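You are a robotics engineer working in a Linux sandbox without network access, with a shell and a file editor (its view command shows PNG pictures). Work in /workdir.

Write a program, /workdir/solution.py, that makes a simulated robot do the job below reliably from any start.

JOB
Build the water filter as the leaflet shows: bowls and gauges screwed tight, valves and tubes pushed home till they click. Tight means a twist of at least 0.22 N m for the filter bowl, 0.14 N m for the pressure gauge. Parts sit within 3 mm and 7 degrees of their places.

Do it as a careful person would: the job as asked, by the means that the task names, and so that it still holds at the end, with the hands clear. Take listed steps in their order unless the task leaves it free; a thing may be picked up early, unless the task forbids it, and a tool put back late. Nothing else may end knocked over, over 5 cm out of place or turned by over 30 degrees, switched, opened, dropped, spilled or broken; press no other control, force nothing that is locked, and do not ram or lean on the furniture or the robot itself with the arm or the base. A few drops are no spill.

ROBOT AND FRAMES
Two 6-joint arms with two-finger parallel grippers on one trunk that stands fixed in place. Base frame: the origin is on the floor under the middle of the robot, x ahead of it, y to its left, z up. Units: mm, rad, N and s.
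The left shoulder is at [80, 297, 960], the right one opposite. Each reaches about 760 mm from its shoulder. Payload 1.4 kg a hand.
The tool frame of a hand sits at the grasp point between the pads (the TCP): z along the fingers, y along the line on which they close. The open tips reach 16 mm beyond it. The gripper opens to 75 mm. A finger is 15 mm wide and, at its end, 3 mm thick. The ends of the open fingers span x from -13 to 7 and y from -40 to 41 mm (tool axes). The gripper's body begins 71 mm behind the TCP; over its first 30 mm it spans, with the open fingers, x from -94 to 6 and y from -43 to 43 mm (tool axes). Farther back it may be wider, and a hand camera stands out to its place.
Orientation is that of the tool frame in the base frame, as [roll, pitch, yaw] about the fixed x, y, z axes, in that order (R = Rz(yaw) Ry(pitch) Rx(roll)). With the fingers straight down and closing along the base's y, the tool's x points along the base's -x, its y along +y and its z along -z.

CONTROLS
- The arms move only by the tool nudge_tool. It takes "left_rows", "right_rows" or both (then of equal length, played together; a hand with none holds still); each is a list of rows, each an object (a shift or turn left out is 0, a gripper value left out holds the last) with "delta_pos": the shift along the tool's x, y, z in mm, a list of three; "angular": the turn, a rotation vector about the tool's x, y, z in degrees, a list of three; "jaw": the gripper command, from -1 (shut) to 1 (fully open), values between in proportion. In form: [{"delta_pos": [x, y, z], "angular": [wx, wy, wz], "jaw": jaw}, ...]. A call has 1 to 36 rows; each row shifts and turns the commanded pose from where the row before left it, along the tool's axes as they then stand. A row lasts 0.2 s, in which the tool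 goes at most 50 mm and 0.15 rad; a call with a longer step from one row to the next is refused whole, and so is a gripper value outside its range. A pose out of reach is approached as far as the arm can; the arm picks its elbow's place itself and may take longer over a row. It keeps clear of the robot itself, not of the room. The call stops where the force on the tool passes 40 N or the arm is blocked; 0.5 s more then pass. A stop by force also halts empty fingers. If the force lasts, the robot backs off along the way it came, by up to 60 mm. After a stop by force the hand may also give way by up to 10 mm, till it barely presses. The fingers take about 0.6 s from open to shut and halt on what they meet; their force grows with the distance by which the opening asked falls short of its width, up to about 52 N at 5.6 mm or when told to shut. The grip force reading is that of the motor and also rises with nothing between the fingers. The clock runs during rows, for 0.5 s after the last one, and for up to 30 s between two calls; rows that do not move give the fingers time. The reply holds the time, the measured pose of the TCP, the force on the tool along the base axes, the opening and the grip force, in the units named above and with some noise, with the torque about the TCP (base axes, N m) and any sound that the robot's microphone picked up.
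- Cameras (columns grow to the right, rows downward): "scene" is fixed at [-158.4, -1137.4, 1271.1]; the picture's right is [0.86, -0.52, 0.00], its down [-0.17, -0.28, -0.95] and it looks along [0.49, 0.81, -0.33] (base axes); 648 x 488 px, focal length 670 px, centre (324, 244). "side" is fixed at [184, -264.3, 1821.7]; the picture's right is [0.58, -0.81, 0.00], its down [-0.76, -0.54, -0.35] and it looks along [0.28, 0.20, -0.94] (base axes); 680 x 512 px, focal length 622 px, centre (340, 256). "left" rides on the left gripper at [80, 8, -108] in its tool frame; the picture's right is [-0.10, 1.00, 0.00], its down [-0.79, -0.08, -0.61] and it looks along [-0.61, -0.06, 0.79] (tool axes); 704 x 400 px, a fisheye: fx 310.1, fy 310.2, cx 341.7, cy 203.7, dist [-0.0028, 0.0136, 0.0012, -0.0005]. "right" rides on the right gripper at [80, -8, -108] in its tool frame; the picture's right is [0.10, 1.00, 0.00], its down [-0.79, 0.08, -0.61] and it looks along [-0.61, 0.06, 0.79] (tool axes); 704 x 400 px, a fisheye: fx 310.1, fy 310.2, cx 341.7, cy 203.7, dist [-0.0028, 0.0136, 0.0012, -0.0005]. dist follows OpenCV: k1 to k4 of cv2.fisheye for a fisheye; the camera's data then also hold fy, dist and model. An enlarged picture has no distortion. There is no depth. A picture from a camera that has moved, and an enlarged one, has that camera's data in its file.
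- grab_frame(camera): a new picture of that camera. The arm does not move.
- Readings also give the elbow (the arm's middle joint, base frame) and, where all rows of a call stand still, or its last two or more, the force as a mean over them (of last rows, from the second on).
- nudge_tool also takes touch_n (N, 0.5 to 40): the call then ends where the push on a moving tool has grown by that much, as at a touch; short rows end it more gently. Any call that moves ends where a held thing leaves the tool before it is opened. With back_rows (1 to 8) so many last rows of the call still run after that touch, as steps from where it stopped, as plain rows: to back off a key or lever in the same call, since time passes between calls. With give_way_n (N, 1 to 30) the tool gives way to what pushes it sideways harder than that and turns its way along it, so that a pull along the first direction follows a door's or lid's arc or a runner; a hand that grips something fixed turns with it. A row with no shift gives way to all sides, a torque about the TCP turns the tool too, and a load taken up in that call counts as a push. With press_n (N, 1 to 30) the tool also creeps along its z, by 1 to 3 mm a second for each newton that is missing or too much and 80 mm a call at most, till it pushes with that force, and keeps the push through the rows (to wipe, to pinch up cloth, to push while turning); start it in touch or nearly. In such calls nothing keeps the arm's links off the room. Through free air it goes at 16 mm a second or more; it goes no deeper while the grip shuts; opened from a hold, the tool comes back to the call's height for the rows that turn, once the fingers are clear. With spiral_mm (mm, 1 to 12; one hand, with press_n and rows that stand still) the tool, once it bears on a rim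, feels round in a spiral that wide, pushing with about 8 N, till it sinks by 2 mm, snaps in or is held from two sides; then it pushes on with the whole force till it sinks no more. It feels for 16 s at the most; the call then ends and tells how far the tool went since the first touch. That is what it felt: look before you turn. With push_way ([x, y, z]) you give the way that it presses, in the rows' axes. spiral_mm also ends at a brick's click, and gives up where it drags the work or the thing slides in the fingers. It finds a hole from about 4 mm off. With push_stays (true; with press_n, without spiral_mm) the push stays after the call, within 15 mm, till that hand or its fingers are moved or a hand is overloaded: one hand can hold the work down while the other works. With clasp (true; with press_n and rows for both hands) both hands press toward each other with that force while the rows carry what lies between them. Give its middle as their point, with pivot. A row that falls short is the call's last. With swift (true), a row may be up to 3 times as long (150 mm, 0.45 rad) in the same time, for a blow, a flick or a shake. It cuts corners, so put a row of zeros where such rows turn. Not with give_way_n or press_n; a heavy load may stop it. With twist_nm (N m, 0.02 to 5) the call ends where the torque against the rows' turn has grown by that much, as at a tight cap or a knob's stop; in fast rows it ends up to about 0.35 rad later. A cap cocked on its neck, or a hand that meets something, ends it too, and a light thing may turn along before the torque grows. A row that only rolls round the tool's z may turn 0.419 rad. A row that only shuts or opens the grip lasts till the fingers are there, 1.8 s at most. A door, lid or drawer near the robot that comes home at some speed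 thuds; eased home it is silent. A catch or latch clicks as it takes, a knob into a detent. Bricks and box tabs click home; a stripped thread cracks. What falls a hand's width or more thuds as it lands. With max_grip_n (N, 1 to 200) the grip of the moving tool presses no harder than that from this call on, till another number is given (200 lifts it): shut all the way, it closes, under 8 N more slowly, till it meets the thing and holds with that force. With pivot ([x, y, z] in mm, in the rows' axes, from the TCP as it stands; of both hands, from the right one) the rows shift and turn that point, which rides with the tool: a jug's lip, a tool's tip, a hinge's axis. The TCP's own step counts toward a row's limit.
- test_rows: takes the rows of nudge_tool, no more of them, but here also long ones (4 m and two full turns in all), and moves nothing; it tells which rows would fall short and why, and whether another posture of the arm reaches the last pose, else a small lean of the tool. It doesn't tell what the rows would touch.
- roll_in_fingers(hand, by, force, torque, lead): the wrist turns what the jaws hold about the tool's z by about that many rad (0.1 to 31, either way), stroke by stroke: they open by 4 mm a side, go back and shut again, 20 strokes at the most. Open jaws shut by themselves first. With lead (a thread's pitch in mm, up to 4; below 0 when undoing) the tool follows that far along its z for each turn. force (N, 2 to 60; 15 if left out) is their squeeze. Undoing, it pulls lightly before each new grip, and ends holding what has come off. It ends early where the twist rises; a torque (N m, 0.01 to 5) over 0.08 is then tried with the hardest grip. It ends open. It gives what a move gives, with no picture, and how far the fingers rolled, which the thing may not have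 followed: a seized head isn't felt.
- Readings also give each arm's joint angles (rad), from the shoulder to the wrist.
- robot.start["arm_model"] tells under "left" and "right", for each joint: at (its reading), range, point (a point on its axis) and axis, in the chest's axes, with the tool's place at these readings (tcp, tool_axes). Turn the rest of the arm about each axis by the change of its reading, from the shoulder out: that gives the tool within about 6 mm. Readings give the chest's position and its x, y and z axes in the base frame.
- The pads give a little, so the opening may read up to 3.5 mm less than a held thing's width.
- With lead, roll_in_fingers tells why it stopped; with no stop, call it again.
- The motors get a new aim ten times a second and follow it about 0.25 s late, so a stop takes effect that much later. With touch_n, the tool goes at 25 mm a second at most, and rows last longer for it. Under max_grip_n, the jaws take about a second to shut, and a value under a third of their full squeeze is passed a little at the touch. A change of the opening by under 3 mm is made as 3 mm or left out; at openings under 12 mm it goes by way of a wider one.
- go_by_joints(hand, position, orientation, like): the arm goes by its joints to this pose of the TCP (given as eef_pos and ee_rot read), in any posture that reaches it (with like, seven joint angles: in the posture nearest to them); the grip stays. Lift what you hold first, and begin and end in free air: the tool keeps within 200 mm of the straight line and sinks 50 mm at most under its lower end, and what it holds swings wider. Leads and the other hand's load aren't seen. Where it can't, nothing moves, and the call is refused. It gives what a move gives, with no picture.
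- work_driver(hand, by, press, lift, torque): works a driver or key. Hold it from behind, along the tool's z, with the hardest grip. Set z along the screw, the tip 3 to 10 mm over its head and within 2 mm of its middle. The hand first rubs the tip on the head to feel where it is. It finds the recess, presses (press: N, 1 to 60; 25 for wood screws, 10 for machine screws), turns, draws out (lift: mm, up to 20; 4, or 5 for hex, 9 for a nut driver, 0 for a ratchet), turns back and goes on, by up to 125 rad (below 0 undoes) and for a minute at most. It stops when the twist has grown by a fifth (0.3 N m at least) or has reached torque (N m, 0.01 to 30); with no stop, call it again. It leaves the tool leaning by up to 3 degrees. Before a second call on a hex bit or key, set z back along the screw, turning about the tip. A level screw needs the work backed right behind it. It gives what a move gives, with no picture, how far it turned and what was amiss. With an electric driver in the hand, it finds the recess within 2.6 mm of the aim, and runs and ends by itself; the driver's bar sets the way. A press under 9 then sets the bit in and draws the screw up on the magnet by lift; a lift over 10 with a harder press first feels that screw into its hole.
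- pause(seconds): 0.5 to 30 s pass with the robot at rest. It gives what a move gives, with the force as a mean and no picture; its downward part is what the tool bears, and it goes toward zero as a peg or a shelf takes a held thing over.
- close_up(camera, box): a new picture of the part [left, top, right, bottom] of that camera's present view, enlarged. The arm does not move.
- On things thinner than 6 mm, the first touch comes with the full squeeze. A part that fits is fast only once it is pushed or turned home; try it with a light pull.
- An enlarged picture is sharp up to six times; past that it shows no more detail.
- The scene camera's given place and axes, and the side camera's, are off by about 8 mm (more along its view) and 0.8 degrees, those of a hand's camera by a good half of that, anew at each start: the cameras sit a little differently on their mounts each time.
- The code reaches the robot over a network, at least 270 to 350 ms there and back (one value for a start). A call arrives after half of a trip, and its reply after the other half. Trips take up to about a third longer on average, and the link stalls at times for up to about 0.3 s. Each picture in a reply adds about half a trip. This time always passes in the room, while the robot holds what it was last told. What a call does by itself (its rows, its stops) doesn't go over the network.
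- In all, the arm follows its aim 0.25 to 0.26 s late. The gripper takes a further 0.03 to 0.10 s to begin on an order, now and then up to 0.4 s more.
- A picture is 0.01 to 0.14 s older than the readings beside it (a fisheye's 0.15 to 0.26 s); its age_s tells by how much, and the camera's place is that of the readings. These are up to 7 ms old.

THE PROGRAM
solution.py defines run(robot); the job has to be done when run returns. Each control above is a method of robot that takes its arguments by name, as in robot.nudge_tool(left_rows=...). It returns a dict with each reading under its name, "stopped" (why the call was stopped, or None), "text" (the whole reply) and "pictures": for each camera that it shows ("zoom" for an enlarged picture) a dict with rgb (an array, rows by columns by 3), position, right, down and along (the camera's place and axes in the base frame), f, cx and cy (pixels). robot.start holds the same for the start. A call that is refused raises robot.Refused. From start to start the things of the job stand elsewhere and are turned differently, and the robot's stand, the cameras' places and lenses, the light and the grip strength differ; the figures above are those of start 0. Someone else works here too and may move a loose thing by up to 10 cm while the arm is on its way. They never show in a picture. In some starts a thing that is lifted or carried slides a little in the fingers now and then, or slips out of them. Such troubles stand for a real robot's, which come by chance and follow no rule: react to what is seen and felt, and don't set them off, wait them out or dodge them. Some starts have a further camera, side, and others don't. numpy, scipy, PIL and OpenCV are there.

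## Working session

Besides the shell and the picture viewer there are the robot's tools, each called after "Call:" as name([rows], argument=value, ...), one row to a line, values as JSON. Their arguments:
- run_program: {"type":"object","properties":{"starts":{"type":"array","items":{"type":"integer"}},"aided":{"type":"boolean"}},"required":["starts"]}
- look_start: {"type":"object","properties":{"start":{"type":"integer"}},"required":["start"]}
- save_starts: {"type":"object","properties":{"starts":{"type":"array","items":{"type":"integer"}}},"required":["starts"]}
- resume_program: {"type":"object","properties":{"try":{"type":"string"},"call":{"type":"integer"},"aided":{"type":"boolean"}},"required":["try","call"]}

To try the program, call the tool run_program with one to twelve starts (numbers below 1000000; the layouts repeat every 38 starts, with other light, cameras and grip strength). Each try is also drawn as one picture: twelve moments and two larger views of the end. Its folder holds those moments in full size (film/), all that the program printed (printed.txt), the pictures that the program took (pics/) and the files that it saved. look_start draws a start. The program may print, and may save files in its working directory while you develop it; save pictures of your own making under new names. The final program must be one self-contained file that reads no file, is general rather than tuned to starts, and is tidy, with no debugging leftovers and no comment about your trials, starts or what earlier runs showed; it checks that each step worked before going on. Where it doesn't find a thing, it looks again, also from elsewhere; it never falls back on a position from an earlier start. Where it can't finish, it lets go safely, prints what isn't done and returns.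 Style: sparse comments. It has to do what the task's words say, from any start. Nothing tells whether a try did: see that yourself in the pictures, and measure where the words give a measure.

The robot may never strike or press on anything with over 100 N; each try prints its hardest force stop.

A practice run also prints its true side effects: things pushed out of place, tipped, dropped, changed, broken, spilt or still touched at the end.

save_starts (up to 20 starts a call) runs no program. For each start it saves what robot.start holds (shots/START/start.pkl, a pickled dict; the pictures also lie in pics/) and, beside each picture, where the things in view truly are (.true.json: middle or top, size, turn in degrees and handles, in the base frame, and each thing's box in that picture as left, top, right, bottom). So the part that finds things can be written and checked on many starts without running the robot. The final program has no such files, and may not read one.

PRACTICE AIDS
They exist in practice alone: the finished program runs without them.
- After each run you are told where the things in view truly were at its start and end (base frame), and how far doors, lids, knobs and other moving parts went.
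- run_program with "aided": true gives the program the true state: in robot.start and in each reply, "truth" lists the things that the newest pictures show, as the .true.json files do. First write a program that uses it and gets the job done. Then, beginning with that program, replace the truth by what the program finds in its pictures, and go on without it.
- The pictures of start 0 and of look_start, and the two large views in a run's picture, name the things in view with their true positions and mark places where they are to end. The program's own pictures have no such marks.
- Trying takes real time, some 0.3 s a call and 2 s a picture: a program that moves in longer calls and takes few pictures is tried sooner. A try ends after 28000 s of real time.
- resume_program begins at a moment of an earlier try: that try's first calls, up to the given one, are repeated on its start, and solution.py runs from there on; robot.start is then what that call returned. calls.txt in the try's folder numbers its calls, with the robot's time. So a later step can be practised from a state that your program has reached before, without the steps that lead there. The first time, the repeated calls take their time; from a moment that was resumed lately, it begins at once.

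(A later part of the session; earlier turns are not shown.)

```bash
cd /workdir/dev; cat p2_kin.py p3_things.py p4_arm.py
```

```text
# ---------------------------------------------------------------- arm geometry

UPPER, FORE, BEND, WRIST, SHOULDER = 264.0, 252.3, 0.2403, 74.0, 20.0
TOOL = np.array([44.0, 0, 166.4])
LOW = np.array([-1.75, -1.5, 0.4, -1.536, -1.53, -2.059])
HIGH = np.array([1.75, 2.0, 3.0, 1.536, 1.53, 2.059])
AXES = np.array([Z, Y, Y, Y, -X, -Z])
MASSES = [(1, 1.47, (0, 0, 130)), (2, 0.98, (0, 0, 125)), (3, 0.47, (-40, 0, 60)), (4, 0.37, (0, 0, 35)), (5, 0.7, (0, 0, 80))]


def chain(base, q):
    """The six joint frames and the tool frame."""
    q = np.moveaxis(np.asarray(q, float), -1, 0)
    links = [rz(q[0]), shift(SHOULDER) @ ry(q[1]), shift(z=UPPER) @ ry(q[2] - BEND), shift(z=FORE) @ ry(q[3] + BEND),
             shift(z=WRIST) @ rx(-q[4]), rz(-q[5]), shift(*TOOL)]
    return list(itertools.accumulate(links, np.matmul, initial=base))[1:]


def solve(base, T):
    """Joint angles for tool poses; out of reach, those of the stretched arm."""
    T = inv(base) @ T
    w = T[..., :3, 3] - T[..., :3, :3] @ TOOL
    q0 = np.arctan2(w[..., 1], w[..., 0])
    R = rz(-q0) @ T
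    pitch = np.arctan2(R[..., 0, 2], R[..., 2, 2]) % (2 * np.pi)
    r, z = norm(w[..., :2]) - SHOULDER - WRIST * np.sin(pitch), w[..., 2] - WRIST * np.cos(pitch)
    elbow = np.arccos(np.clip((r * r + z * z - UPPER ** 2 - FORE ** 2) / (2 * UPPER * FORE), -1, 1))
    q1 = np.arctan2(r, z) - np.arctan2(FORE * np.sin(elbow), UPPER + FORE * np.cos(elbow))
    return np.stack([q0, q1, elbow + BEND, pitch - q1 - elbow - BEND, np.arcsin(np.clip(R[..., 1, 2], -1, 1)),
                     np.arctan2(-R[..., 1, 0], R[..., 1, 1])], -1)


def slack(q):
    """How far the joints are from their limits."""
    return np.minimum(q - LOW, HIGH - q).min(-1)


def weight_torques(frames):
    return np.array([sum(9.81e-3 * m * np.cross(apply(frames[k], c) - F[:3, 3], -Z) @ F[:3, :3] @ AXES[j]
                         for k, m, c in MASSES if k >= j) for j, F in enumerate(frames[:6])])


def aim(heading, tilt, spin=0.0):
    """A tool orientation: fingers down, then tilted toward the heading with the camera underneath."""
    return rz(heading) @ ry(np.pi - tilt) @ rz(spin)


def camera_mount(side):
    along = unit([-80, -8 * side, 104])
    right = unit(np.array([-0.0985 * side, 1, 0]) - along * (along @ [-0.0985 * side, 1, 0]))
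    T = shift(80, 8 * side, -108)
    T[:3, :3] = np.c_[right, np.cross(along, right), along]
    return T


# ---------------------------------------------------------------- the things, in the manifold's frame (z = 0 on the bench)

DECK, NECK_TOP, NOZZLE_TOP, STUB_TOP, STUD_TOP = 29.0, 48.3, 63.5, 48.7, 39.8
NECKS = [(8.5, 80), (8.5, 0), (8.5, -80)]
STUDS = [(29.2, 148), (29.2, -148)]
STUBS = [(-32.7, 148), (-32.7, -148)]

MANIFOLD = Body([box((-55, 55), (-175, 175), (3, DECK), 'white', False), box((-57.3, 57.3), (-179.5, 179.5), (0, 3), 'steel')]
                + [box((-12, 12), (y, y * 203 / 175), (0, 6), 'steel', False) for y in (175, -175)]
                + [Rod(20.7, DECK, NECK_TOP, 'white', p) for p in NECKS]
                + [Rod(5.6, NECK_TOP, 62.3, 'blue', p) for p in NECKS]
                + [Rod(6.08, DECK, STUB_TOP, 'copper', p) for p in STUBS]
                + [Rod(4.86, DECK, 37.8, 'brass', p) for p in STUDS], np.eye(4))
LEAFLET = Body([Block([(x, y, z) for y in (-210, 210) for x, z in ((0, 0), (150, 261), (152, 260), (3, 0))], 'white')], None,
               [Block([(x, y, z) for y in (-214, 214) for x, z in ((-4, 0), (148, 265), (205, 265), (205, 0))], 'white')])
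WALL = Body([], np.eye(4), [box((BENCH_X[1], 400), (-900, 900), (0, 900), 'any')])
STAND = [box((-150, 40), (-100, 100), (700, 1400), 'any'), box((-150, 190), (-450, 450), (600, 790), 'any')]
RACK = Body([box((-21, 21), (-124, 124), (0, 4), 'wood', False)]
            + [box((7 * s, 14.5 * s), (-124, 124), (4, 12), 'wood', False) for s in (1, -1)])
STUMP = Body([Rod(17, 0, 20, 'wood', seen=False)])
HOLDER = Body([box((-50, 50), (-17, 17), (0, 20), 'wood', False)])


HEADINGS = np.arange(24) * 15 * DEG


class Kind(Body):
    """A sort of part, standing on its z = 0 end.

    rests: poses in which it can be found, the usual one first; probes: (x, y, z, toward the eye, sideways, weight, paint) to spot it by;
    grips: (height, width, tilts in degrees, how far the grasp point stays short of the axis).
    """

    def __init__(self, name, solids, hull, rests, probes, grips, force=200.0, round=True):
        super().__init__(solids, None, hull)
        self.name, self.rests, self.probes, self.force, self.round = name, rests, probes, force, round
        self.height = max(s.z1 for s in self.hull if isinstance(s, Rod))
        grips = np.array([(h, w, t * DEG, b) for h, w, tilts, b in grips for t in tilts])
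        self.levels, self.widths, self.tilts, short = grips.T
        self.grasps = shift(z=self.levels[:, None]) @ aim(HEADINGS, self.tilts[:, None]) @ shift(z=-short[:, None])


def lying(radius, height, roll=0.0):
    return shift(z=radius) @ ry(90 * DEG) @ rz(roll * DEG) @ shift(z=-height / 2)


def disc(r, z, paint, weight=1.0):
    return [(r * np.cos(a), r * np.sin(a), z, 0, 0, weight, paint) for a in np.arange(6) * 60 * DEG]


def flank(r, heights, paint):
    return [(0, 0, z, *probe, paint) for z in heights for probe in ((r, 0, 1), (0, r + 7, -0.4), (0, -r - 7, -0.4))]


def cartridge(name, paint):
    solids = [Rod(17.5, 0, 5.5, 'grey'), Rod(17.5, 5.5, 80, paint), Rod(17.5, 80, 85, 'grey'), Rod(8.75, 84, 85.1, paint)]
    return Kind(name, solids, [Rod(17.5, 0, 85, paint)], [shift(), lying(17.5, 85)],
                flank(17.5, (15, 30, 45, 60, 72), paint) + disc(13, 85, 'grey'),
                [(68, 35, range(-60, 91, 10), 2), (55, 35, range(-90, 91, 15), 2)])


def valve(name, paint):
    solids = [Rod(13, 0, 18, paint), Rod(13, 18, 30, 'brass'), Rod(13, 30, 48, paint),
              box((-20.2, -17), (-3.4, 3.4), (10.2, 35.8), paint)]
    return Kind(name, solids, [Rod(13, 0, 48, paint), box((-20.5, -12), (-3.6, 3.6), (10, 36), paint)],
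                [lying(13, 48, 120), lying(13, 48, -120), shift()], flank(13, (5, 13, 35, 43), paint) + flank(13, [24], 'brass'),
                [(38, 26, range(-60, 71, 10), 5), (40, 26, range(-90, 91, 10), 11), (8, 26, range(110, 251, 20), 11)], round=False)


def tube(name, paint):
    return Kind(name, [Rod(6.25, 0, 75, paint)], None, [shift(z=4), lying(6.25, 75)], flank(6.25, (28, 40, 52, 64, 72), paint),
                [(62, 12.5, range(-60, 91, 10), 3), (62, 12.5, range(-70, 91, 20), 11)])


GASKET = Kind('gasket', [Rod(28, 0, 6, 'rubber', bore=21.9)], None, [shift(z=12), shift()], disc(25, 6, 'rubber') + disc(11, 6, 'rubber', -0.7),
              [(3, 56, range(0, 51, 5), 9)], force=6.0)
CARTRIDGES = [cartridge('sediment cartridge', 'paper'), cartridge('carbon cartridge', 'dark'),
              cartridge('polishing cartridge', 'green')]
BOWL = Kind('bowl', [Rod(28, 0, 15.7, 'blue', bore=22.2), Rod(24, 15.7, 103.5, 'glass', seen=False), Rod(25.9, 103.5, 107.8, 'blue'),
                     Rod(16.9, 107.8, 127, 'blue')],
            [Rod(28, 0, 15.7, 'blue'), Rod(26, 15.7, 108.5, 'blue'), Rod(17, 108.5, 127, 'blue')], [lying(27, 127), shift()],
            flank(28, (4, 12), 'blue') + flank(17, (114, 123), 'blue') + flank(22, (40, 60, 80), 'glass'),
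            [(120.5, 34, range(-90, 91, 10), 8), (88, 52, range(-100, 101, 10), 3), (64, 52, range(-150, 151, 15), 8),
             (8, 56, range(100, 261, 10), 8)])
GAUGE = Kind('gauge', [Rod(11, 0, 14, 'brass', seen=False), Rod(20, 14, 33.9, 'case', seen=False), Rod(17.72, 33.9, 34, 'white'),
                       Rod(1.74, 34, 34.5, 'dark')], [Rod(11, 0, 14, 'brass'), Rod(20, 14, 34, 'case')], [shift()],
             disc(9, 34, 'white') + disc(27, 34, 'white', -0.7), [(25, 40, range(-50, 66, 5), 4)])
VALVES = [valve('inlet valve', 'red'), valve('outlet valve', 'azure')]
TUBES = [tube('inlet tube', 'red'), tube('outlet tube', 'azure')]


class Part(Body):
    """One loose part; T is None while its place is not known."""

    def __init__(self, kind):
        super().__init__(kind.solids, None, kind.hull)
        self.kind, self.doubt, self.fitted, self.sure = kind, 0.0, False, kind.round


# ---------------------------------------------------------------- the hand

# z, back edge x, inner and outer y beyond the half opening
FINGER = np.array([(16, -5.8, 0, 2.6), (-10.5, -25.8, 0, 7.2), (-55, -72, 4.7, 25.5)])
FRONT = 6.5


@functools.lru_cache(8)
def hand_body(gap):
    def section(z, back, inner, outer):
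        return [(FRONT, inner, z), (FRONT, outer, z), (back, inner, z), (back, inner + 2, z)]
    fingers = [Block((np.array(section(*a) + section(*b)) + Y * gap / 2) * [1, s, 1], 'dark')
               for s in (1, -1) for a, b in zip(FINGER, FINGER[1:])]
    return Body(fingers + [box((-94, 6), (-55, 55), (-100, -56), 'dark', False)])


@functools.lru_cache(32)
def hand_balls(gap, side):
    """Balls (x, y, z, radius) in the tool frame that cover the hand and its camera."""
    balls = []
    for z in (16, 10, 3, -4, -10.5, -22, -33, -44, -55):
        back, inner, outer = (np.interp(-z, -FINGER[:, 0], FINGER[:, k]) for k in (1, 2, 3))
        for u in np.linspace(0, 1, min(int((FRONT - back) / 8) + 2, 5)):
            for y in (inner, outer + u * (inner + 2 - outer))[:1 if u == 1 else 2]:
                balls += [(FRONT + u * (back - FRONT), s * (gap / 2 + y), z, 0) for s in (1, -1)]
    balls += [(x, y, -74, 18) for x in (-79, -56, -32, -9) for y in (-39, -13, 13, 39)]
    balls += [(-44, 0, z, 42) for z in (-105, -135, -165)] + [(-85, 0, -166, 36)]
    return np.array(balls + [(80, 8 * side, -108, 21), (88, 8 * side, -119, 21), (45, 0, -108, 14), (15, 0, -105, 18)])


@functools.cache
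def part_balls(kind):
    """Points on a part's hull."""
    rings = [(s.r * np.cos(a), s.r * np.sin(a), z, 0) for s in kind.hull if isinstance(s, Rod)
             for z in np.linspace(s.z0, s.z1, int((s.z1 - s.z0) / 25) + 2) for a in np.arange(8) * 45 * DEG]
    return np.array(rings + [(*c, 0) for s in kind.hull if isinstance(s, Block) for c in s.corners])


def clearance(centres, radii, bodies, floor=0.0, far=25.0):
    """For each row of ball centres, the least distance to the bodies and the floor (at most far)."""
    points, size = centres.reshape(-1, 3), np.broadcast_to(radii, centres.shape[:-1]).ravel()
    gap = np.minimum(points[:, 2] - floor - size, far)
    square, largest = np.einsum('ij,ij->i', points, points), size.max(initial=0)
    for body in bodies:
        c = body.centre
        near = np.flatnonzero(square - 2 * points @ c + c @ c < (body.radius + far + largest) ** 2)
        if len(near):
            gap[near] = np.minimum(gap[near], body.gap(points[near]) - size[near])
    return gap.reshape(centres.shape[:-1]).min(-1)


# ---------------------------------------------------------------- one arm

BASE, OFFSET, SAG, LASH, PLAY, MOUNT = (slice(6 * k, 6 * k + 6) for k in range(6))
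PLAY_SD = np.array([0.09, 0.07, 0.07, 0.12, 0.12, 0.12]) * DEG
FRICTION = np.array([0, 0.12, 0.12, 0.55, 0.42, 0.52]) * DEG
OPEN = 75.0


def read_pose(reply, name):
    T = shift(*reply[name + '_eef_pos'])
    T[:3, :3] = Rotation.from_euler('xyz', reply[name + '_ee_rot']).as_matrix()
    return T


def picture_pose(picture):
    T = shift(*picture['position'])
    T[:3, :3] = Rotation.from_matrix(np.array([picture[k] for k in ('right', 'down', 'along')]).T).as_matrix()
    return T


class Arm:
    """Moves one arm and keeps learning, from its camera, where it truly is.

    The state x holds the error of the base, joint offsets, sag, backlash, passing play and the camera's mount.
    """

    def __init__(self, robot, name):
        self.robot, self.name, self.side = robot, name, 1 if name == 'left' else -1
        self.nominal, self.mount = shift(60, 300 * self.side, 960), camera_mount(self.side)
        self.lens, self.balance, self.load = robot.start['pictures'][name], 1.0, None
        self.x = np.zeros(36)
        self.x[SAG], self.x[LASH] = np.array([0, 0, 0, 0.35, 0.7, 0]) * DEG, np.array([-0.1, -0.04, 0, 0, -0.04, -0.04]) * DEG
        self.P = np.diag(np.r_[50, 110, 10, np.r_[0.4, 0.4, 4, 1.5, 1.5, 1.5, 3, 3, 3, 0.02, 0.08, 0.08, 0.4, 0.6, 0.6, [0.07] * 6] * DEG,
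                               PLAY_SD, 5, 5, 5, [0.6 * DEG] * 3] ** 2)
        self.q, self.lean = solve(self.nominal, read_pose(robot.start, name)), np.zeros(6)
        self.command = self.q
        self.note(robot.start)

    def note(self, reply):
        self.reply, self.gap = reply, reply[self.name + '_finger_gap']
        self.feel(read_pose(reply, self.name))

    def feel(self, T):
        q = solve(self.nominal, T)
        keep = np.ones(36)
        keep[PLAY] = np.exp(-np.minimum(abs(q - self.q), 0.15) / 0.4 - norm(q - self.q) / 0.8)
        self.x, self.P = self.x * keep, self.P * np.outer(keep, keep)
        self.P[PLAY, PLAY] += np.diag((1 - keep[PLAY] ** 2) * PLAY_SD ** 2)
        self.lean = np.clip(self.lean + (q - self.q) / (0.15 * DEG), -1, 1)
        self.q, self.torques = q, weight_torques(chain(self.nominal, q))

    # ---- where it is

    def base(self, x):
        return motion(x[..., BASE]) @ shift(-540, 0, -740) @ self.nominal

    def bias(self, x):
        return x[..., OFFSET] + x[..., PLAY] + x[..., SAG] * self.torques + x[..., LASH] * self.lean

    def frames(self, q):
        return chain(self.base(self.x), q + self.bias(self.x))

    def joints(self, T):
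        return solve(self.base(self.x), T) - self.bias(self.x)

    @property
    def T(self):
        return self.frames(self.q)[-1]

    def eye(self, x):
        return self.mount @ motion(x[..., MOUNT])

    def camera(self, x):
        return chain(self.base(x), self.q + self.bias(x))[-1] @ self.eye(x)

    def seeming(self, camera, believed, pivot, x):
        """How the scene seems moved about the pivot if the state is x, and the derivative of that."""
        d = between(shift(*pivot), believed @ inv(camera(x + 1e-5 * np.eye(37, 36, -1))) @ shift(*pivot))
        return d[0], (d[1:] - d[0]).T / 1e-5

    def doubt(self, view, pivot):
        H = self.seeming(self.camera, view.T, pivot, self.x)[1]
        return H @ self.P @ H.T

    def learn(self, view, pivot, fit, noise, camera=None):
        """Takes in a fit. Returns the share of its pose change that is put down to the noise."""
        camera, x = camera or self.camera, self.x
        for _ in range(3):
            d, H = self.seeming(camera, view.T, pivot, x)
            K = inv(np.eye(6) + fit.info @ (H @ self.P @ H.T + noise))
            gain = K @ (fit.pull - fit.info @ (d + H @ (self.x - x)))
            x = self.x + self.P @ H.T @ gain
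        P = self.P - self.P @ H.T @ K @ fit.info @ H @ self.P
        self.x, self.P, view.T = x, (P + P.T) / 2, camera(x)
        return noise @ gain

    def look(self, points):
        """An enlarged picture that holds these points."""
        p = apply(inv(self.camera(self.x)), points)
        xy = np.clip(p[:, :2] / np.maximum(p[:, 2:], 1), (-1.3, -1.7), (1.3, 0.6))
        middle = np.clip((xy.min(0) + xy.max(0)) / 2, -0.65, 0.65)
        half = np.clip(abs(xy - middle).max(), 0.2, 1.1)
        ends = middle + np.array([[-half, 0], [half, 0]])
        uv = ends * (self.lens['f'] * np.arctan(norm(ends)) / norm(ends))[:, None] + [self.lens['cx'], self.lens['cy']]
        height, width = self.lens['rgb'].shape[:2]
        row = int(np.clip(uv[:, 1].mean(), 16, height - 16))
        box = [int(max(uv[0, 0], 0)), row - 15, int(min(uv[1, 0], width)), row + 15]
        for _ in range(3):
            # a picture is older than its readings, so the arm must have been at rest
            before, picture = self.T, self.robot.close_up(camera=self.name, box=box)['pictures']['zoom']
            self.feel(picture_pose(picture) @ inv(self.mount))
            if norm(between(before, self.T) * [1, 1, 1, 150, 150, 150]) < 0.9:
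                break
        return View(picture, self.camera(self.x), self.balance)

    def own(self):
        """What of the arm shows in its pictures."""
        return [hand_body(self.gap).at(self.T)] + ([self.load[0].at(self.T @ self.load[1])] if self.load else [])

    def balls(self, q, gap=None, carried=None):
        """Centres and radii of balls that cover the forearm, the hand and what it carries."""
        F = self.frames(q)
        local = hand_balls(self.gap if gap is None else gap, self.side).copy()
        local[:, 3] += 0.025 * np.maximum(norm(local[:, :3]) - 25, 0)
        if carried:
            points = part_balls(carried[0].kind)
            local = np.vstack([local, np.c_[apply(carried[1], points[:, :3]), points[:, 3]]])
        arm = [apply(F[3], [(0, 0, 0), (0, 0, 40)]), apply(F[2], [(0, 0, z) for z in (60, 130, 190)])]
        return np.concatenate([apply(F[-1], local[:, :3]), *arm], -2), np.r_[local[:, 3], [50] * 5]

    # ---- moving

    def play(self, path, gap=None, free=True, **options):
        """Sends joint aims as rows. Returns why the call was stopped, if it was."""
        poses = chain(self.nominal, [self.command, *path])[-1]
        steps = between(np.eye(4), inv(poses[:-1]) @ poses[1:])
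        jaw = {} if gap is None else {'jaw': float(np.clip(2 * gap / OPEN - 1, -1, 1))}
        rows = [{'delta_pos': d[:3].tolist(), 'angular': (d[3:] / DEG).tolist(), **jaw} for d in steps]
        before = self.q
        for k in range(0, len(rows), 36):
            self.note(self.robot.nudge_tool(**{self.name + '_rows': rows[k:k + 36]}, **options))
            if self.reply['stopped']:
                self.command = self.q
                return self.reply['stopped']
        self.command = path[-1]
        if free:
            # the aim is only known by the lag that friction allows
            held = np.clip(self.command - self.q, -FRICTION, FRICTION)
            self.command = self.q + np.where(abs(self.q - before) > 0.2 * DEG, FRICTION * self.lean, held)

    def paced(self, waypoints, speed):
        """Joint aims along the waypoints, at most speed mm a row, that lead by the friction's lag."""
        path = np.vstack([np.linspace(a, b, 9)[1:] for a, b in zip([self.q, *waypoints], waypoints)])
        path = np.vstack([self.q, path])
        poses = chain(self.nominal, path)[-1]
        d = between(poses[:-1], poses[1:])
        turned = np.maximum(norm(d[:, 3:]), abs(np.diff(path, axis=0)).max(1))
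        s = np.r_[0, np.cumsum(np.maximum(norm(d[:, :3]) / speed, turned / min(0.11, speed / 150)) + 1e-9)]
        ease = min(s[-1], 2.0)
        u = np.arange(int(s[-1] + ease) + 2) / int(s[-1] + ease + 1) * (s[-1] + ease)
        rate = np.minimum(np.minimum(u[1:] + u[:-1], 2 * (s[-1] + ease) - u[1:] - u[:-1]) / (2 * ease), 1)
        at = np.r_[0, np.cumsum(rate)] / rate.sum() * s[-1]
        aims = np.array([np.interp(at, s, joint) for joint in path.T]).T
        behind = aims[np.maximum(np.arange(1, len(aims)) - 3, 0)]
        return aims[1:] + FRICTION * np.tanh((aims[1:] - behind) / (0.1 * DEG))

    def follow(self, waypoints, speed=36.0, **options):
        aims = self.paced(waypoints, speed)
        return self.play([*aims, aims[-1]], **options)

    def line(self, goal, speed=10.0, **options):
        T = self.T
        d = between(T, goal)
        count = int(norm(d[:3]) / 15 + norm(d[3:]) / 0.1) + 1
        return self.follow([self.joints(moved(T, d * (k + 1) / count)) for k in range(count)], speed, **options)

    def grip(self, force):
        self.play([self.command], 0.0, max_grip_n=force)
        self.play([self.command] * 2)

    def press(self, force, rows=5, **options):
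        """Pushes straight down."""
        stopped = self.play([self.command] * rows, press_n=force, push_way=(-self.T[2, :3]).tolist(), **options)
        self.command = self.q
        return stopped

    def settle(self, goal, tolerance=1.0, point=(0, 0, 0), tries=7):
        """Corrects until that point of the tool is within the tolerance sideways and twice that in height."""
        tip = shift(*point)
        for _ in range(tries):
            d = between(self.T @ tip, goal @ tip)
            if norm(d[:3] * [1, 1, 0.5]) < tolerance and norm(d[3:]) < 1.2 * DEG * tolerance:
                return
            if norm(d[:3]) > 5 or norm(d[3:]) > 0.8 * DEG:
                stopped = self.line(goal)
            else:
                # the three big joints make small steps best
                J = between(self.T @ tip, self.frames(self.q + 1e-4 * np.eye(3, 6))[-1] @ tip)[:, :3].T / 1e-4
                step = np.linalg.solve(J.T @ J + 400 * np.eye(3), 0.65 * J.T @ d[:3])
                stopped = self.play([self.command + np.r_[step, 0, 0, 0]] * 2)
            if stopped:
                raise Trouble('the hand met something')
```

```bash
cd /workdir/dev; cat p5_bench.py
```

```text
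# ---------------------------------------------------------------- finding things and ways

def blobs(mask, least):
    _, _, stats, centres = cv2.connectedComponentsWithStats(mask.astype(np.uint8))
    return centres[1:][stats[1:, 4] >= least]


def corners(centre, radius):
    return centre + radius * np.vstack([np.eye(3), -np.eye(3)])


def manifold_guesses(view):
    """Poses of the manifold that three evenly spaced blue spots suggest."""
    spots, guesses = view.on_level(blobs(closeness(view.tint, PAINT['blue']) > 0.45, 6), 56.0)[:40], []
    for a, b in itertools.permutations(spots, 2):
        miss = norm(spots - (a + b) / 2).min()
        if 115 < norm(a - b) < 215 and miss < 8 and a[1] - b[1] > abs(a[0] - b[0]):
            yaw = np.arctan2(b[0] - a[0], a[1] - b[1])
            guesses.append((miss + abs(norm(a - b) - 160) / 6, shift(*(a + b)[:2] / 2) @ rz(yaw) @ shift(-NECKS[1][0])))
    return [T for _, T in sorted(guesses, key=lambda g: g[0])[:8]]


def guesses(view, kind, others, count):
    """The rest poses at which the picture's colours best suit this kind of part."""
    new = view.unexplained(others)
    maps = {p: cv2.GaussianBlur(closeness(view.tint, PAINT[p]) * new, (0, 0), 2) for p in {probe[-1] for probe in kind.probes}}
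    anything = cv2.dilate(np.max(list(maps.values()), 0), np.ones((9, 9)))
    x, y = grid(np.arange(BENCH_X[0] + 5, BENCH_X[1] - 10, 5.0), np.arange(BENCH_Y[0] + 5, BENCH_Y[1], 5.0))
    poses, scores = [], []
    for rest in kind.rests:
        middle = apply(rest, [0, 0, kind.height / 2])
        p = np.c_[x, y, 0 * x] + middle
        uv = view.pixel(p)
        keep = view.shows(uv, 10) & (norm(p - view.T[:3, 3]) < 650)
        if kind is not GASKET:
            keep &= anything[tuple(np.clip(uv, 0, view.size - 1).astype(int).T[::-1])] > 0.4
        keep[keep] = clearance(p[keep, None], 0, others, -10) > 3
        for yaw in np.arange(0, 360, 360 if rest[2, 2] > 0.5 else 10) * DEG * keep.any():
            T = rz(yaw) @ rest
            side = unit(np.cross(view.T[:3, 3] - p[keep], T[:3, 2]))
            toward, score = np.cross(T[:3, 2], side), 0
            for *at, ahead, aside, weight, paint in kind.probes:
                uv = view.pixel(p[keep] - middle + apply(T, at) + ahead * toward + aside * side)
                score += weight * view.shows(uv) * maps[paint][tuple(np.clip(uv, 0, view.size - 1).astype(int).T[::-1])]
            best = np.argsort(-score)[:300]
            poses += list(shift(x[keep][best], y[keep][best]) @ T)
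            scores += list(score[best] / sum(max(probe[-2], 0) for probe in kind.probes))
    chosen = []
    for k in np.argsort(scores)[::-1][:3000]:
        if scores[k] < 0.22 or len(chosen) == count:
            break
        here = apply(poses[k], kind.middle)
        if all(norm(apply(T, kind.middle) - here) > 0.6 * kind.radius for T in chosen):
            chosen.append(poses[k])
    return chosen


def looseness(kind, T, mm):
    """How a resting part may be off: mostly along the bench, and turned if that shows."""
    spin = 0.01 if kind.round and abs(T[2, 2]) > 0.7 else min(1.5 * mm, 10)
    return spread([mm, mm, 0.4 + mm / 15], [0.3 + mm / 15, 0.3 + mm / 15, spin])


def alike(kind, T, eye):
    """The rest poses that look much like T from the eye."""
    middle = apply(T, [0, 0, kind.height / 2])
    heading = np.arctan2(T[1, 2], T[0, 2])
    if kind is GASKET:
        return [shift(*(eye + (middle - eye) * (eye[2] - r[2, 3] - 3) / (eye[2] - middle[2]))[:2]) @ r for r in kind.rests]
    if abs(T[2, 2]) > 0.7:
        return [T] if kind.round else [T @ rz(a) for a in HEADINGS[::2]]
    return [shift(*middle[:2]) @ rz(heading + a) @ rest for rest in kind.rests if rest[2, 2] < 0.5
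            for a in (0, np.pi)[:1 + (kind is BOWL)]]


def weigh(view, body, others, prior, clear=0.5):
    """Fits a body to the picture. Returns how well it is borne out (0 to 1), and the fit."""
    fit = view.fit([body], others, body.centre, prior)
    shown, colour = view.cover(body.at(motion(fit.step, body.centre) @ body.T), others)
    return np.sqrt(fit.share * colour) * min(shown / clear, fit.count / 20, 1) - 0.005 * fit.strain, fit


class Bench:
    """What is known of the bench, and how the arms get about over it."""

    def __init__(self, robot):
        self.robot, self.rng = robot, np.random.default_rng(0)
        self.arms = [Arm(robot, 'left'), Arm(robot, 'right')]
        self.parts = [Part(k) for k in [GASKET] * 3 + [BOWL] * 3 + VALVES + TUBES + CARTRIDGES[::-1] + [GAUGE] * 2]
        self.leaflet = LEAFLET.at(shift(85))
        self.furniture = [MANIFOLD, self.leaflet]
        self.floor = 130.0

    def bodies(self, *leave):
        return self.furniture + [p for p in self.parts if p.T is not None and p not in leave]

    def obstacles(self, arm, *leave):
        other = self.arms[arm is self.arms[0]].frames(self.arms[arm is self.arms[0]].q)
        limbs = [Body([], other[-1], [box((-125, 105), (-65, 65), (-215, 16), 'any')]),
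                 Body([], other[2], [Rod(60, 0, FORE + 40, 'any')])]
        trunk = Body([], arm.base(arm.x) @ inv(arm.nominal), STAND)
        return self.bodies(*leave) + limbs + [trunk, WALL]

    # ---- ways

    def room(self, arm, q, gap=None):
        return clearance(*arm.balls(q, gap, arm.load), self.obstacles(arm), self.floor)

    def route(self, arm, goal, gap):
        """Joint waypoints to the goal that keep clear of everything."""
        ends = np.array([arm.q, goal])
        tips, tight = arm.frames(ends)[-1][:, :3, 3], self.room(arm, ends, gap) - 1.5

        def clear(a, b):
            q = np.linspace(a, b, int(abs(b - a).max() / 0.04) + 2)
            need = (tight + 0.2 * norm(arm.frames(q)[-1][:, None, :3, 3] - tips)).min(1)
            return all((self.room(arm, q[k::3], gap) >= np.minimum(need[k::3], 22)).all() for k in range(min(3, len(q))))

        if clear(*ends):
            return [goal]
        for noise in (0.08, 0.25, 0.5):
            raised = np.c_[ends[:, 0], [[-0.25, 1.35, 1.3, 0, 0]] * 2]
            vias = ends + self.rng.uniform(0.1, 1, (24, 2, 1)) * (raised - ends) * self.rng.uniform(0.3, 1, (24, 2, 6))
            vias = np.clip(vias + self.rng.normal(0, noise, vias.shape), LOW + 0.1, HIGH - 0.1)
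            near = [list(itertools.islice((v for v in sorted(vias[:, k], key=lambda v: norm(v - ends[k])) if clear(ends[k], v)), 8))
                    for k in (0, 1)]
            ways = [[a, goal] for a in near[0]] + [[arm.q, b] for b in near[1]] + [[a, b] for a in near[0] for b in near[1]]
            for a, b in sorted(ways, key=lambda w: norm(np.diff([arm.q, *w, goal], axis=0)).sum()):
                if clear(a, b):
                    return [a, b, goal]
        raise Trouble('no free way')

    def travel(self, arm, goal, gap=None):
        """Moves to joint angles; the fingers take the given opening on the way."""
        way = self.route(arm, goal, None if gap is None else max(gap, arm.gap))
        if arm.follow(way, 28.0 if arm.load else 36.0, gap=gap):
            raise Trouble('the arm met something on its way')

    def rest_pose(self, arm):
        return np.array([0.75 * arm.side, -0.3, 1.6, 1.35, 0, 0])

    def use(self, arm):
        """Takes the other arm out of the way."""
        other = self.arms[arm is self.arms[0]]
        if abs(other.q - self.rest_pose(other)).max() > 0.1:
            self.travel(other, self.rest_pose(other))

    def face(self, arm, target, distance, whim=0.3):
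        """Moves to a pose from which the camera has a free view of the target; whim makes it vary."""
        self.use(arm)
        n, rand = 500, self.rng.uniform
        out = target - arm.base(arm.x)[:3, 3]
        T = aim(np.arctan2(out[1], out[0]) + rand(-1, 1, n), rand(-0.2, 1.0, n), rand(-1.2, 1.2, n))
        sight = (T @ arm.mount @ rx(rand(0.2, 0.5, n)))[:, :3, 2]
        eyes = target - sight * distance * rand(0.9, 1.3, (n, 1))
        T[:, :3, 3] = eyes - T[:, :3, :3] @ arm.mount[:3, 3]
        q = arm.joints(T)
        cost = 2 * sight[:, 2] + 0.15 * norm(q - arm.q) + norm(eyes - target) / distance + rand(0, whim, n)
        cost[(slack(q) < 0.15) | (sight[:, 2] > -0.4)] = np.inf
        for k in np.argsort(cost)[:min(60, np.isfinite(cost).sum())]:
            if self.room(arm, q[k:k + 1], OPEN)[0] > 24 and cast(eyes[k], sight[k:k + 1], self.bodies())[0] > norm(eyes[k] - target) - 70:
                return self.travel(arm, q[k])
        raise Trouble('no place to look from')

    # ---- seeing

    def fix(self, arm, view, pivot):
        """Corrects the arm's pose by what the picture shows of the manifold."""
        marks = [MANIFOLD] + [p for p in self.parts if p.fitted and p.kind is BOWL]
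        others = [b for b in self.bodies() if b not in marks] + arm.own()
        fit = view.fit(marks, others, pivot, 2 * arm.doubt(view, pivot) + spread(1, 0.2))
        if fit.share < 0.45 or fit.count < 25:
            return False
        arm.learn(view, pivot, fit, spread(0.25, 0.08))
        return True

    def around(self, arm, part, T):
        """What may hide the part or lie behind it; a tube stands in something."""
        foot = [STUMP.at(shift(*T[:2, 3]))] if part.kind in TUBES and T[2, 2] > 0.7 and T[2, 3] > 2 else []
        return self.bodies(part) + arm.own() + foot

    def see(self, arm, view, part, poses, least=0.5, clear=0.4):
        """Takes the best of these poses for the part, if the picture bears it out."""
        best = None
        for T in poses:
            pivot, noise = apply(T, part.middle), looseness(part.kind, T, part.doubt)
            prior = 2 * arm.doubt(view, pivot) + noise + spread(1.0, 0.5)
            worth, fit = weigh(view, part.at(T), self.around(arm, part, T), prior, clear)
            if worth > least and clearance((pivot + fit.step[:3])[None, None], 0, self.bodies(part), -10)[0] > -2:
                least, best = worth, (fit, T, pivot, noise)
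        if best:
            fit, T, pivot, noise = best
            part.T = motion(arm.learn(view, pivot, fit, noise + spread(0.5, 0.5)), pivot) @ T
            part.T = self.right_way(view, part, part.T, self.around(arm, part, T))
        return best is not None

    def right_way(self, view, part, T, others):
        """Tells a valve's ends apart by its lever, which reaches farther toward the lower one."""
        if part.sure:
            return T
        ways = [T, T @ shift(z=part.kind.height) @ rx(np.pi)]
        kept, flipped = (view.agreement(part.at(way), others)[1] for way in ways)
        part.sure = abs(kept - flipped) > 8
        return ways[int(flipped > kept + 2)]

    def first_sight(self, arm):
        """Finds the manifold with this arm's camera, and the camera's colour balance."""
        view = arm.look(corners(np.zeros(3), 400))
        pixels = view.rgb[::4, ::4].reshape(-1, 3)
        bright = pixels[np.argsort(-pixels.min(1))[:len(pixels) // 25]]
        view.recolour(170 / np.median(bright, 0))
        fits = [(view.fit([MANIFOLD.at(T)], [LEAFLET.at(T @ shift(85))] + arm.own(), T[:3, 3], spread(18, 4)), T)
                for T in manifold_guesses(view)]
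        fit, T = max(fits, key=lambda f: f[0].count * f[0].share, default=(Fit(), None))
        if fit.share < 0.5 or fit.count < 40:
            return False
        step, info = between(np.eye(4), motion(fit.step, T[:3, 3]) @ T), inv(spread(4, 1))
        arm.learn(view, np.zeros(3), Fit(step, info=info, pull=info @ step), spread(1, 0.2))
        uv = view.pixel([(-40, y, DECK) for y in range(-120, 121, 8)])
        arm.balance = view.balance * 182 / np.quantile(sample(view.rgb, uv[None])[0], 0.6, 0)
        return True

    def see_fingers(self, arm, view):
        tool = copy.copy(view)
        tool.T, tool.ground = arm.eye(arm.x), 'any'
        H = arm.seeming(arm.eye, tool.T, np.zeros(3), arm.x)[1]
        fit = tool.fit([hand_body(arm.gap).at(np.eye(4))], [], np.zeros(3), 2 * H @ arm.P @ H.T + spread(0.7, 0.2))
        if fit.share > 0.5:
            arm.learn(tool, np.zeros(3), fit, spread(0.8, 1.0), arm.eye)
            view.T = arm.camera(arm.x)
        return fit.share > 0.5

    def calibrate(self, arm):
        self.use(arm)
        for heading, shoulder in [(-0.55, -0.3), (-0.3, -0.45), (-0.85, -0.4), (-0.5, 0.0), (0.0, -0.5)]:
            self.travel(arm, np.array([heading * arm.side, shoulder, 1.35 - shoulder, 1.4, 0, 0]), OPEN)
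            if self.first_sight(arm):
                break
        else:
            raise Trouble('the manifold is not to be seen')
        fixes = fingers = 0
        for _ in range(14):
            with contextlib.suppress(Trouble):
                self.face(arm, np.array([0, self.rng.uniform(-60, 60), 30]), 300, 3.0)
            view = arm.look(np.vstack([corners(np.zeros(3), 130), corners(arm.T[:3, 3], 45)]))
            fingers += self.see_fingers(arm, view)
            fixes += self.fix(arm, view, np.zeros(3))
            if fixes >= 6 and fingers >= 2:
                break
        if fixes < 4:
            raise Trouble('the manifold is not seen well enough')
        self.see_leaflet(arm, arm.look(np.array([(60, -260, 0), (60, 260, 0), (170, 0, 130)])))

    def search(self, arm, view, wanted, least):
        """Looks for these parts in a wide picture, and makes sure of each in an enlarged one."""
        eye = view.T[:3, 3]
        for kind in dict.fromkeys(p.kind for p in wanted):
            missing, found = [p for p in wanted if p.kind is kind and p.T is None], []
            for guess in guesses(view, kind, self.bodies() + arm.own(), len(missing) + 2) if missing else []:
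                for T in alike(kind, guess, eye) if kind is BOWL else [guess]:
                    pivot = apply(T, kind.middle)
                    prior = arm.doubt(view, pivot) + looseness(kind, T, 7)
                    worth, fit = weigh(view, kind.at(T), self.around(arm, missing[0], T), prior, least + 0.2)
                    unusual = 0.15 * (abs(T[2, 2] - kind.rests[0][2, 2]) > 0.5)
                    found.append((worth - unusual, least + unusual, motion(fit.step * [1, 1, 0, 0, 0, 1], pivot) @ T))
            for worth, needed, T in sorted(found, key=lambda f: -f[0]):
                if missing and worth > least - 0.1 and clearance(apply(T, [[kind.middle]]), 0, self.bodies(), -10)[0] > 1:
                    missing[0].doubt, missing[0].sure = 5.0, kind.round
                    closer = arm.look(corners(apply(T, kind.middle), 1.2 * kind.radius + 15))
                    if self.see(arm, closer, missing[0], alike(kind, T, eye), needed, least + 0.2):
                        missing.pop(0)

    def review(self, arm, view):
        """Forgets loose parts that should show plainly in the picture and do not."""
        for part in self.parts:
            if part.T is not None and not part.fitted and norm(part.centre - view.T[:3, 3]) < 420:
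                others = self.around(arm, part, part.T)
                if view.cover(part, others)[0] > 0.8:
                    prior = 2 * arm.doubt(view, part.centre) + looseness(part.kind, part.T, 5)
                    if weigh(view, part, others, prior)[0] < 0.4:
                        part.T = None

    def lost(self):
        return [p for p in self.parts if p.T is None and not any(arm.load and arm.load[0] is p for arm in self.arms)]

    def survey(self, near=None, rounds=4):
        """Looks over the bench until every part is found."""
        places = np.array([(x, y * s, 20) for s in (1, -1) for x, y in ((-120, 110), (-130, 380), (110, 390))], float)
        if near is not None:
            places = np.vstack([[*near[:2], 20], places[np.argsort(norm(places - near))]])
        for turn, place in itertools.product(range(rounds), places):
            if not self.lost():
                break
            arm = self.arms[int(place[1] < 0)]
            with contextlib.suppress(Trouble):
                self.face(arm, place, 360 - 30 * turn, 0.3 + turn)
                view = arm.look(corners(place, 220))
                self.review(arm, view)
                self.search(arm, view, self.lost(), max(0.62 - 0.05 * turn, 0.5))

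    def find_furniture(self):
        """Places the rack under the gaskets and the holder round the tubes, and finds the leaflet."""
        for body, kinds, across in ((RACK, [GASKET], 90), (HOLDER, TUBES, 0)):
            spots = [p.T[:3, 3] for p in self.parts if p.kind in kinds and p.T is not None and p.T[2, 3] > 2]
            if len(spots) > 1:
                a, b = max(itertools.combinations(spots, 2), key=lambda ends: norm(ends[0] - ends[1]))
                self.furniture.append(body.at(shift(*(a + b)[:2] / 2) @ rz(np.arctan2(b[1] - a[1], b[0] - a[0]) + across * DEG)))

    def see_leaflet(self, arm, view):
        pivot = self.leaflet.T[:3, 3]
        fit = view.fit([self.leaflet], [MANIFOLD] + arm.own(), pivot, spread([6, 20, 0.3], [0.1, 0.1, 2]))
        if fit.share > 0.5 and fit.count > 25:
            self.leaflet.T = motion(fit.step * [1, 1, 0, 0, 0, 1], pivot) @ self.leaflet.T
```

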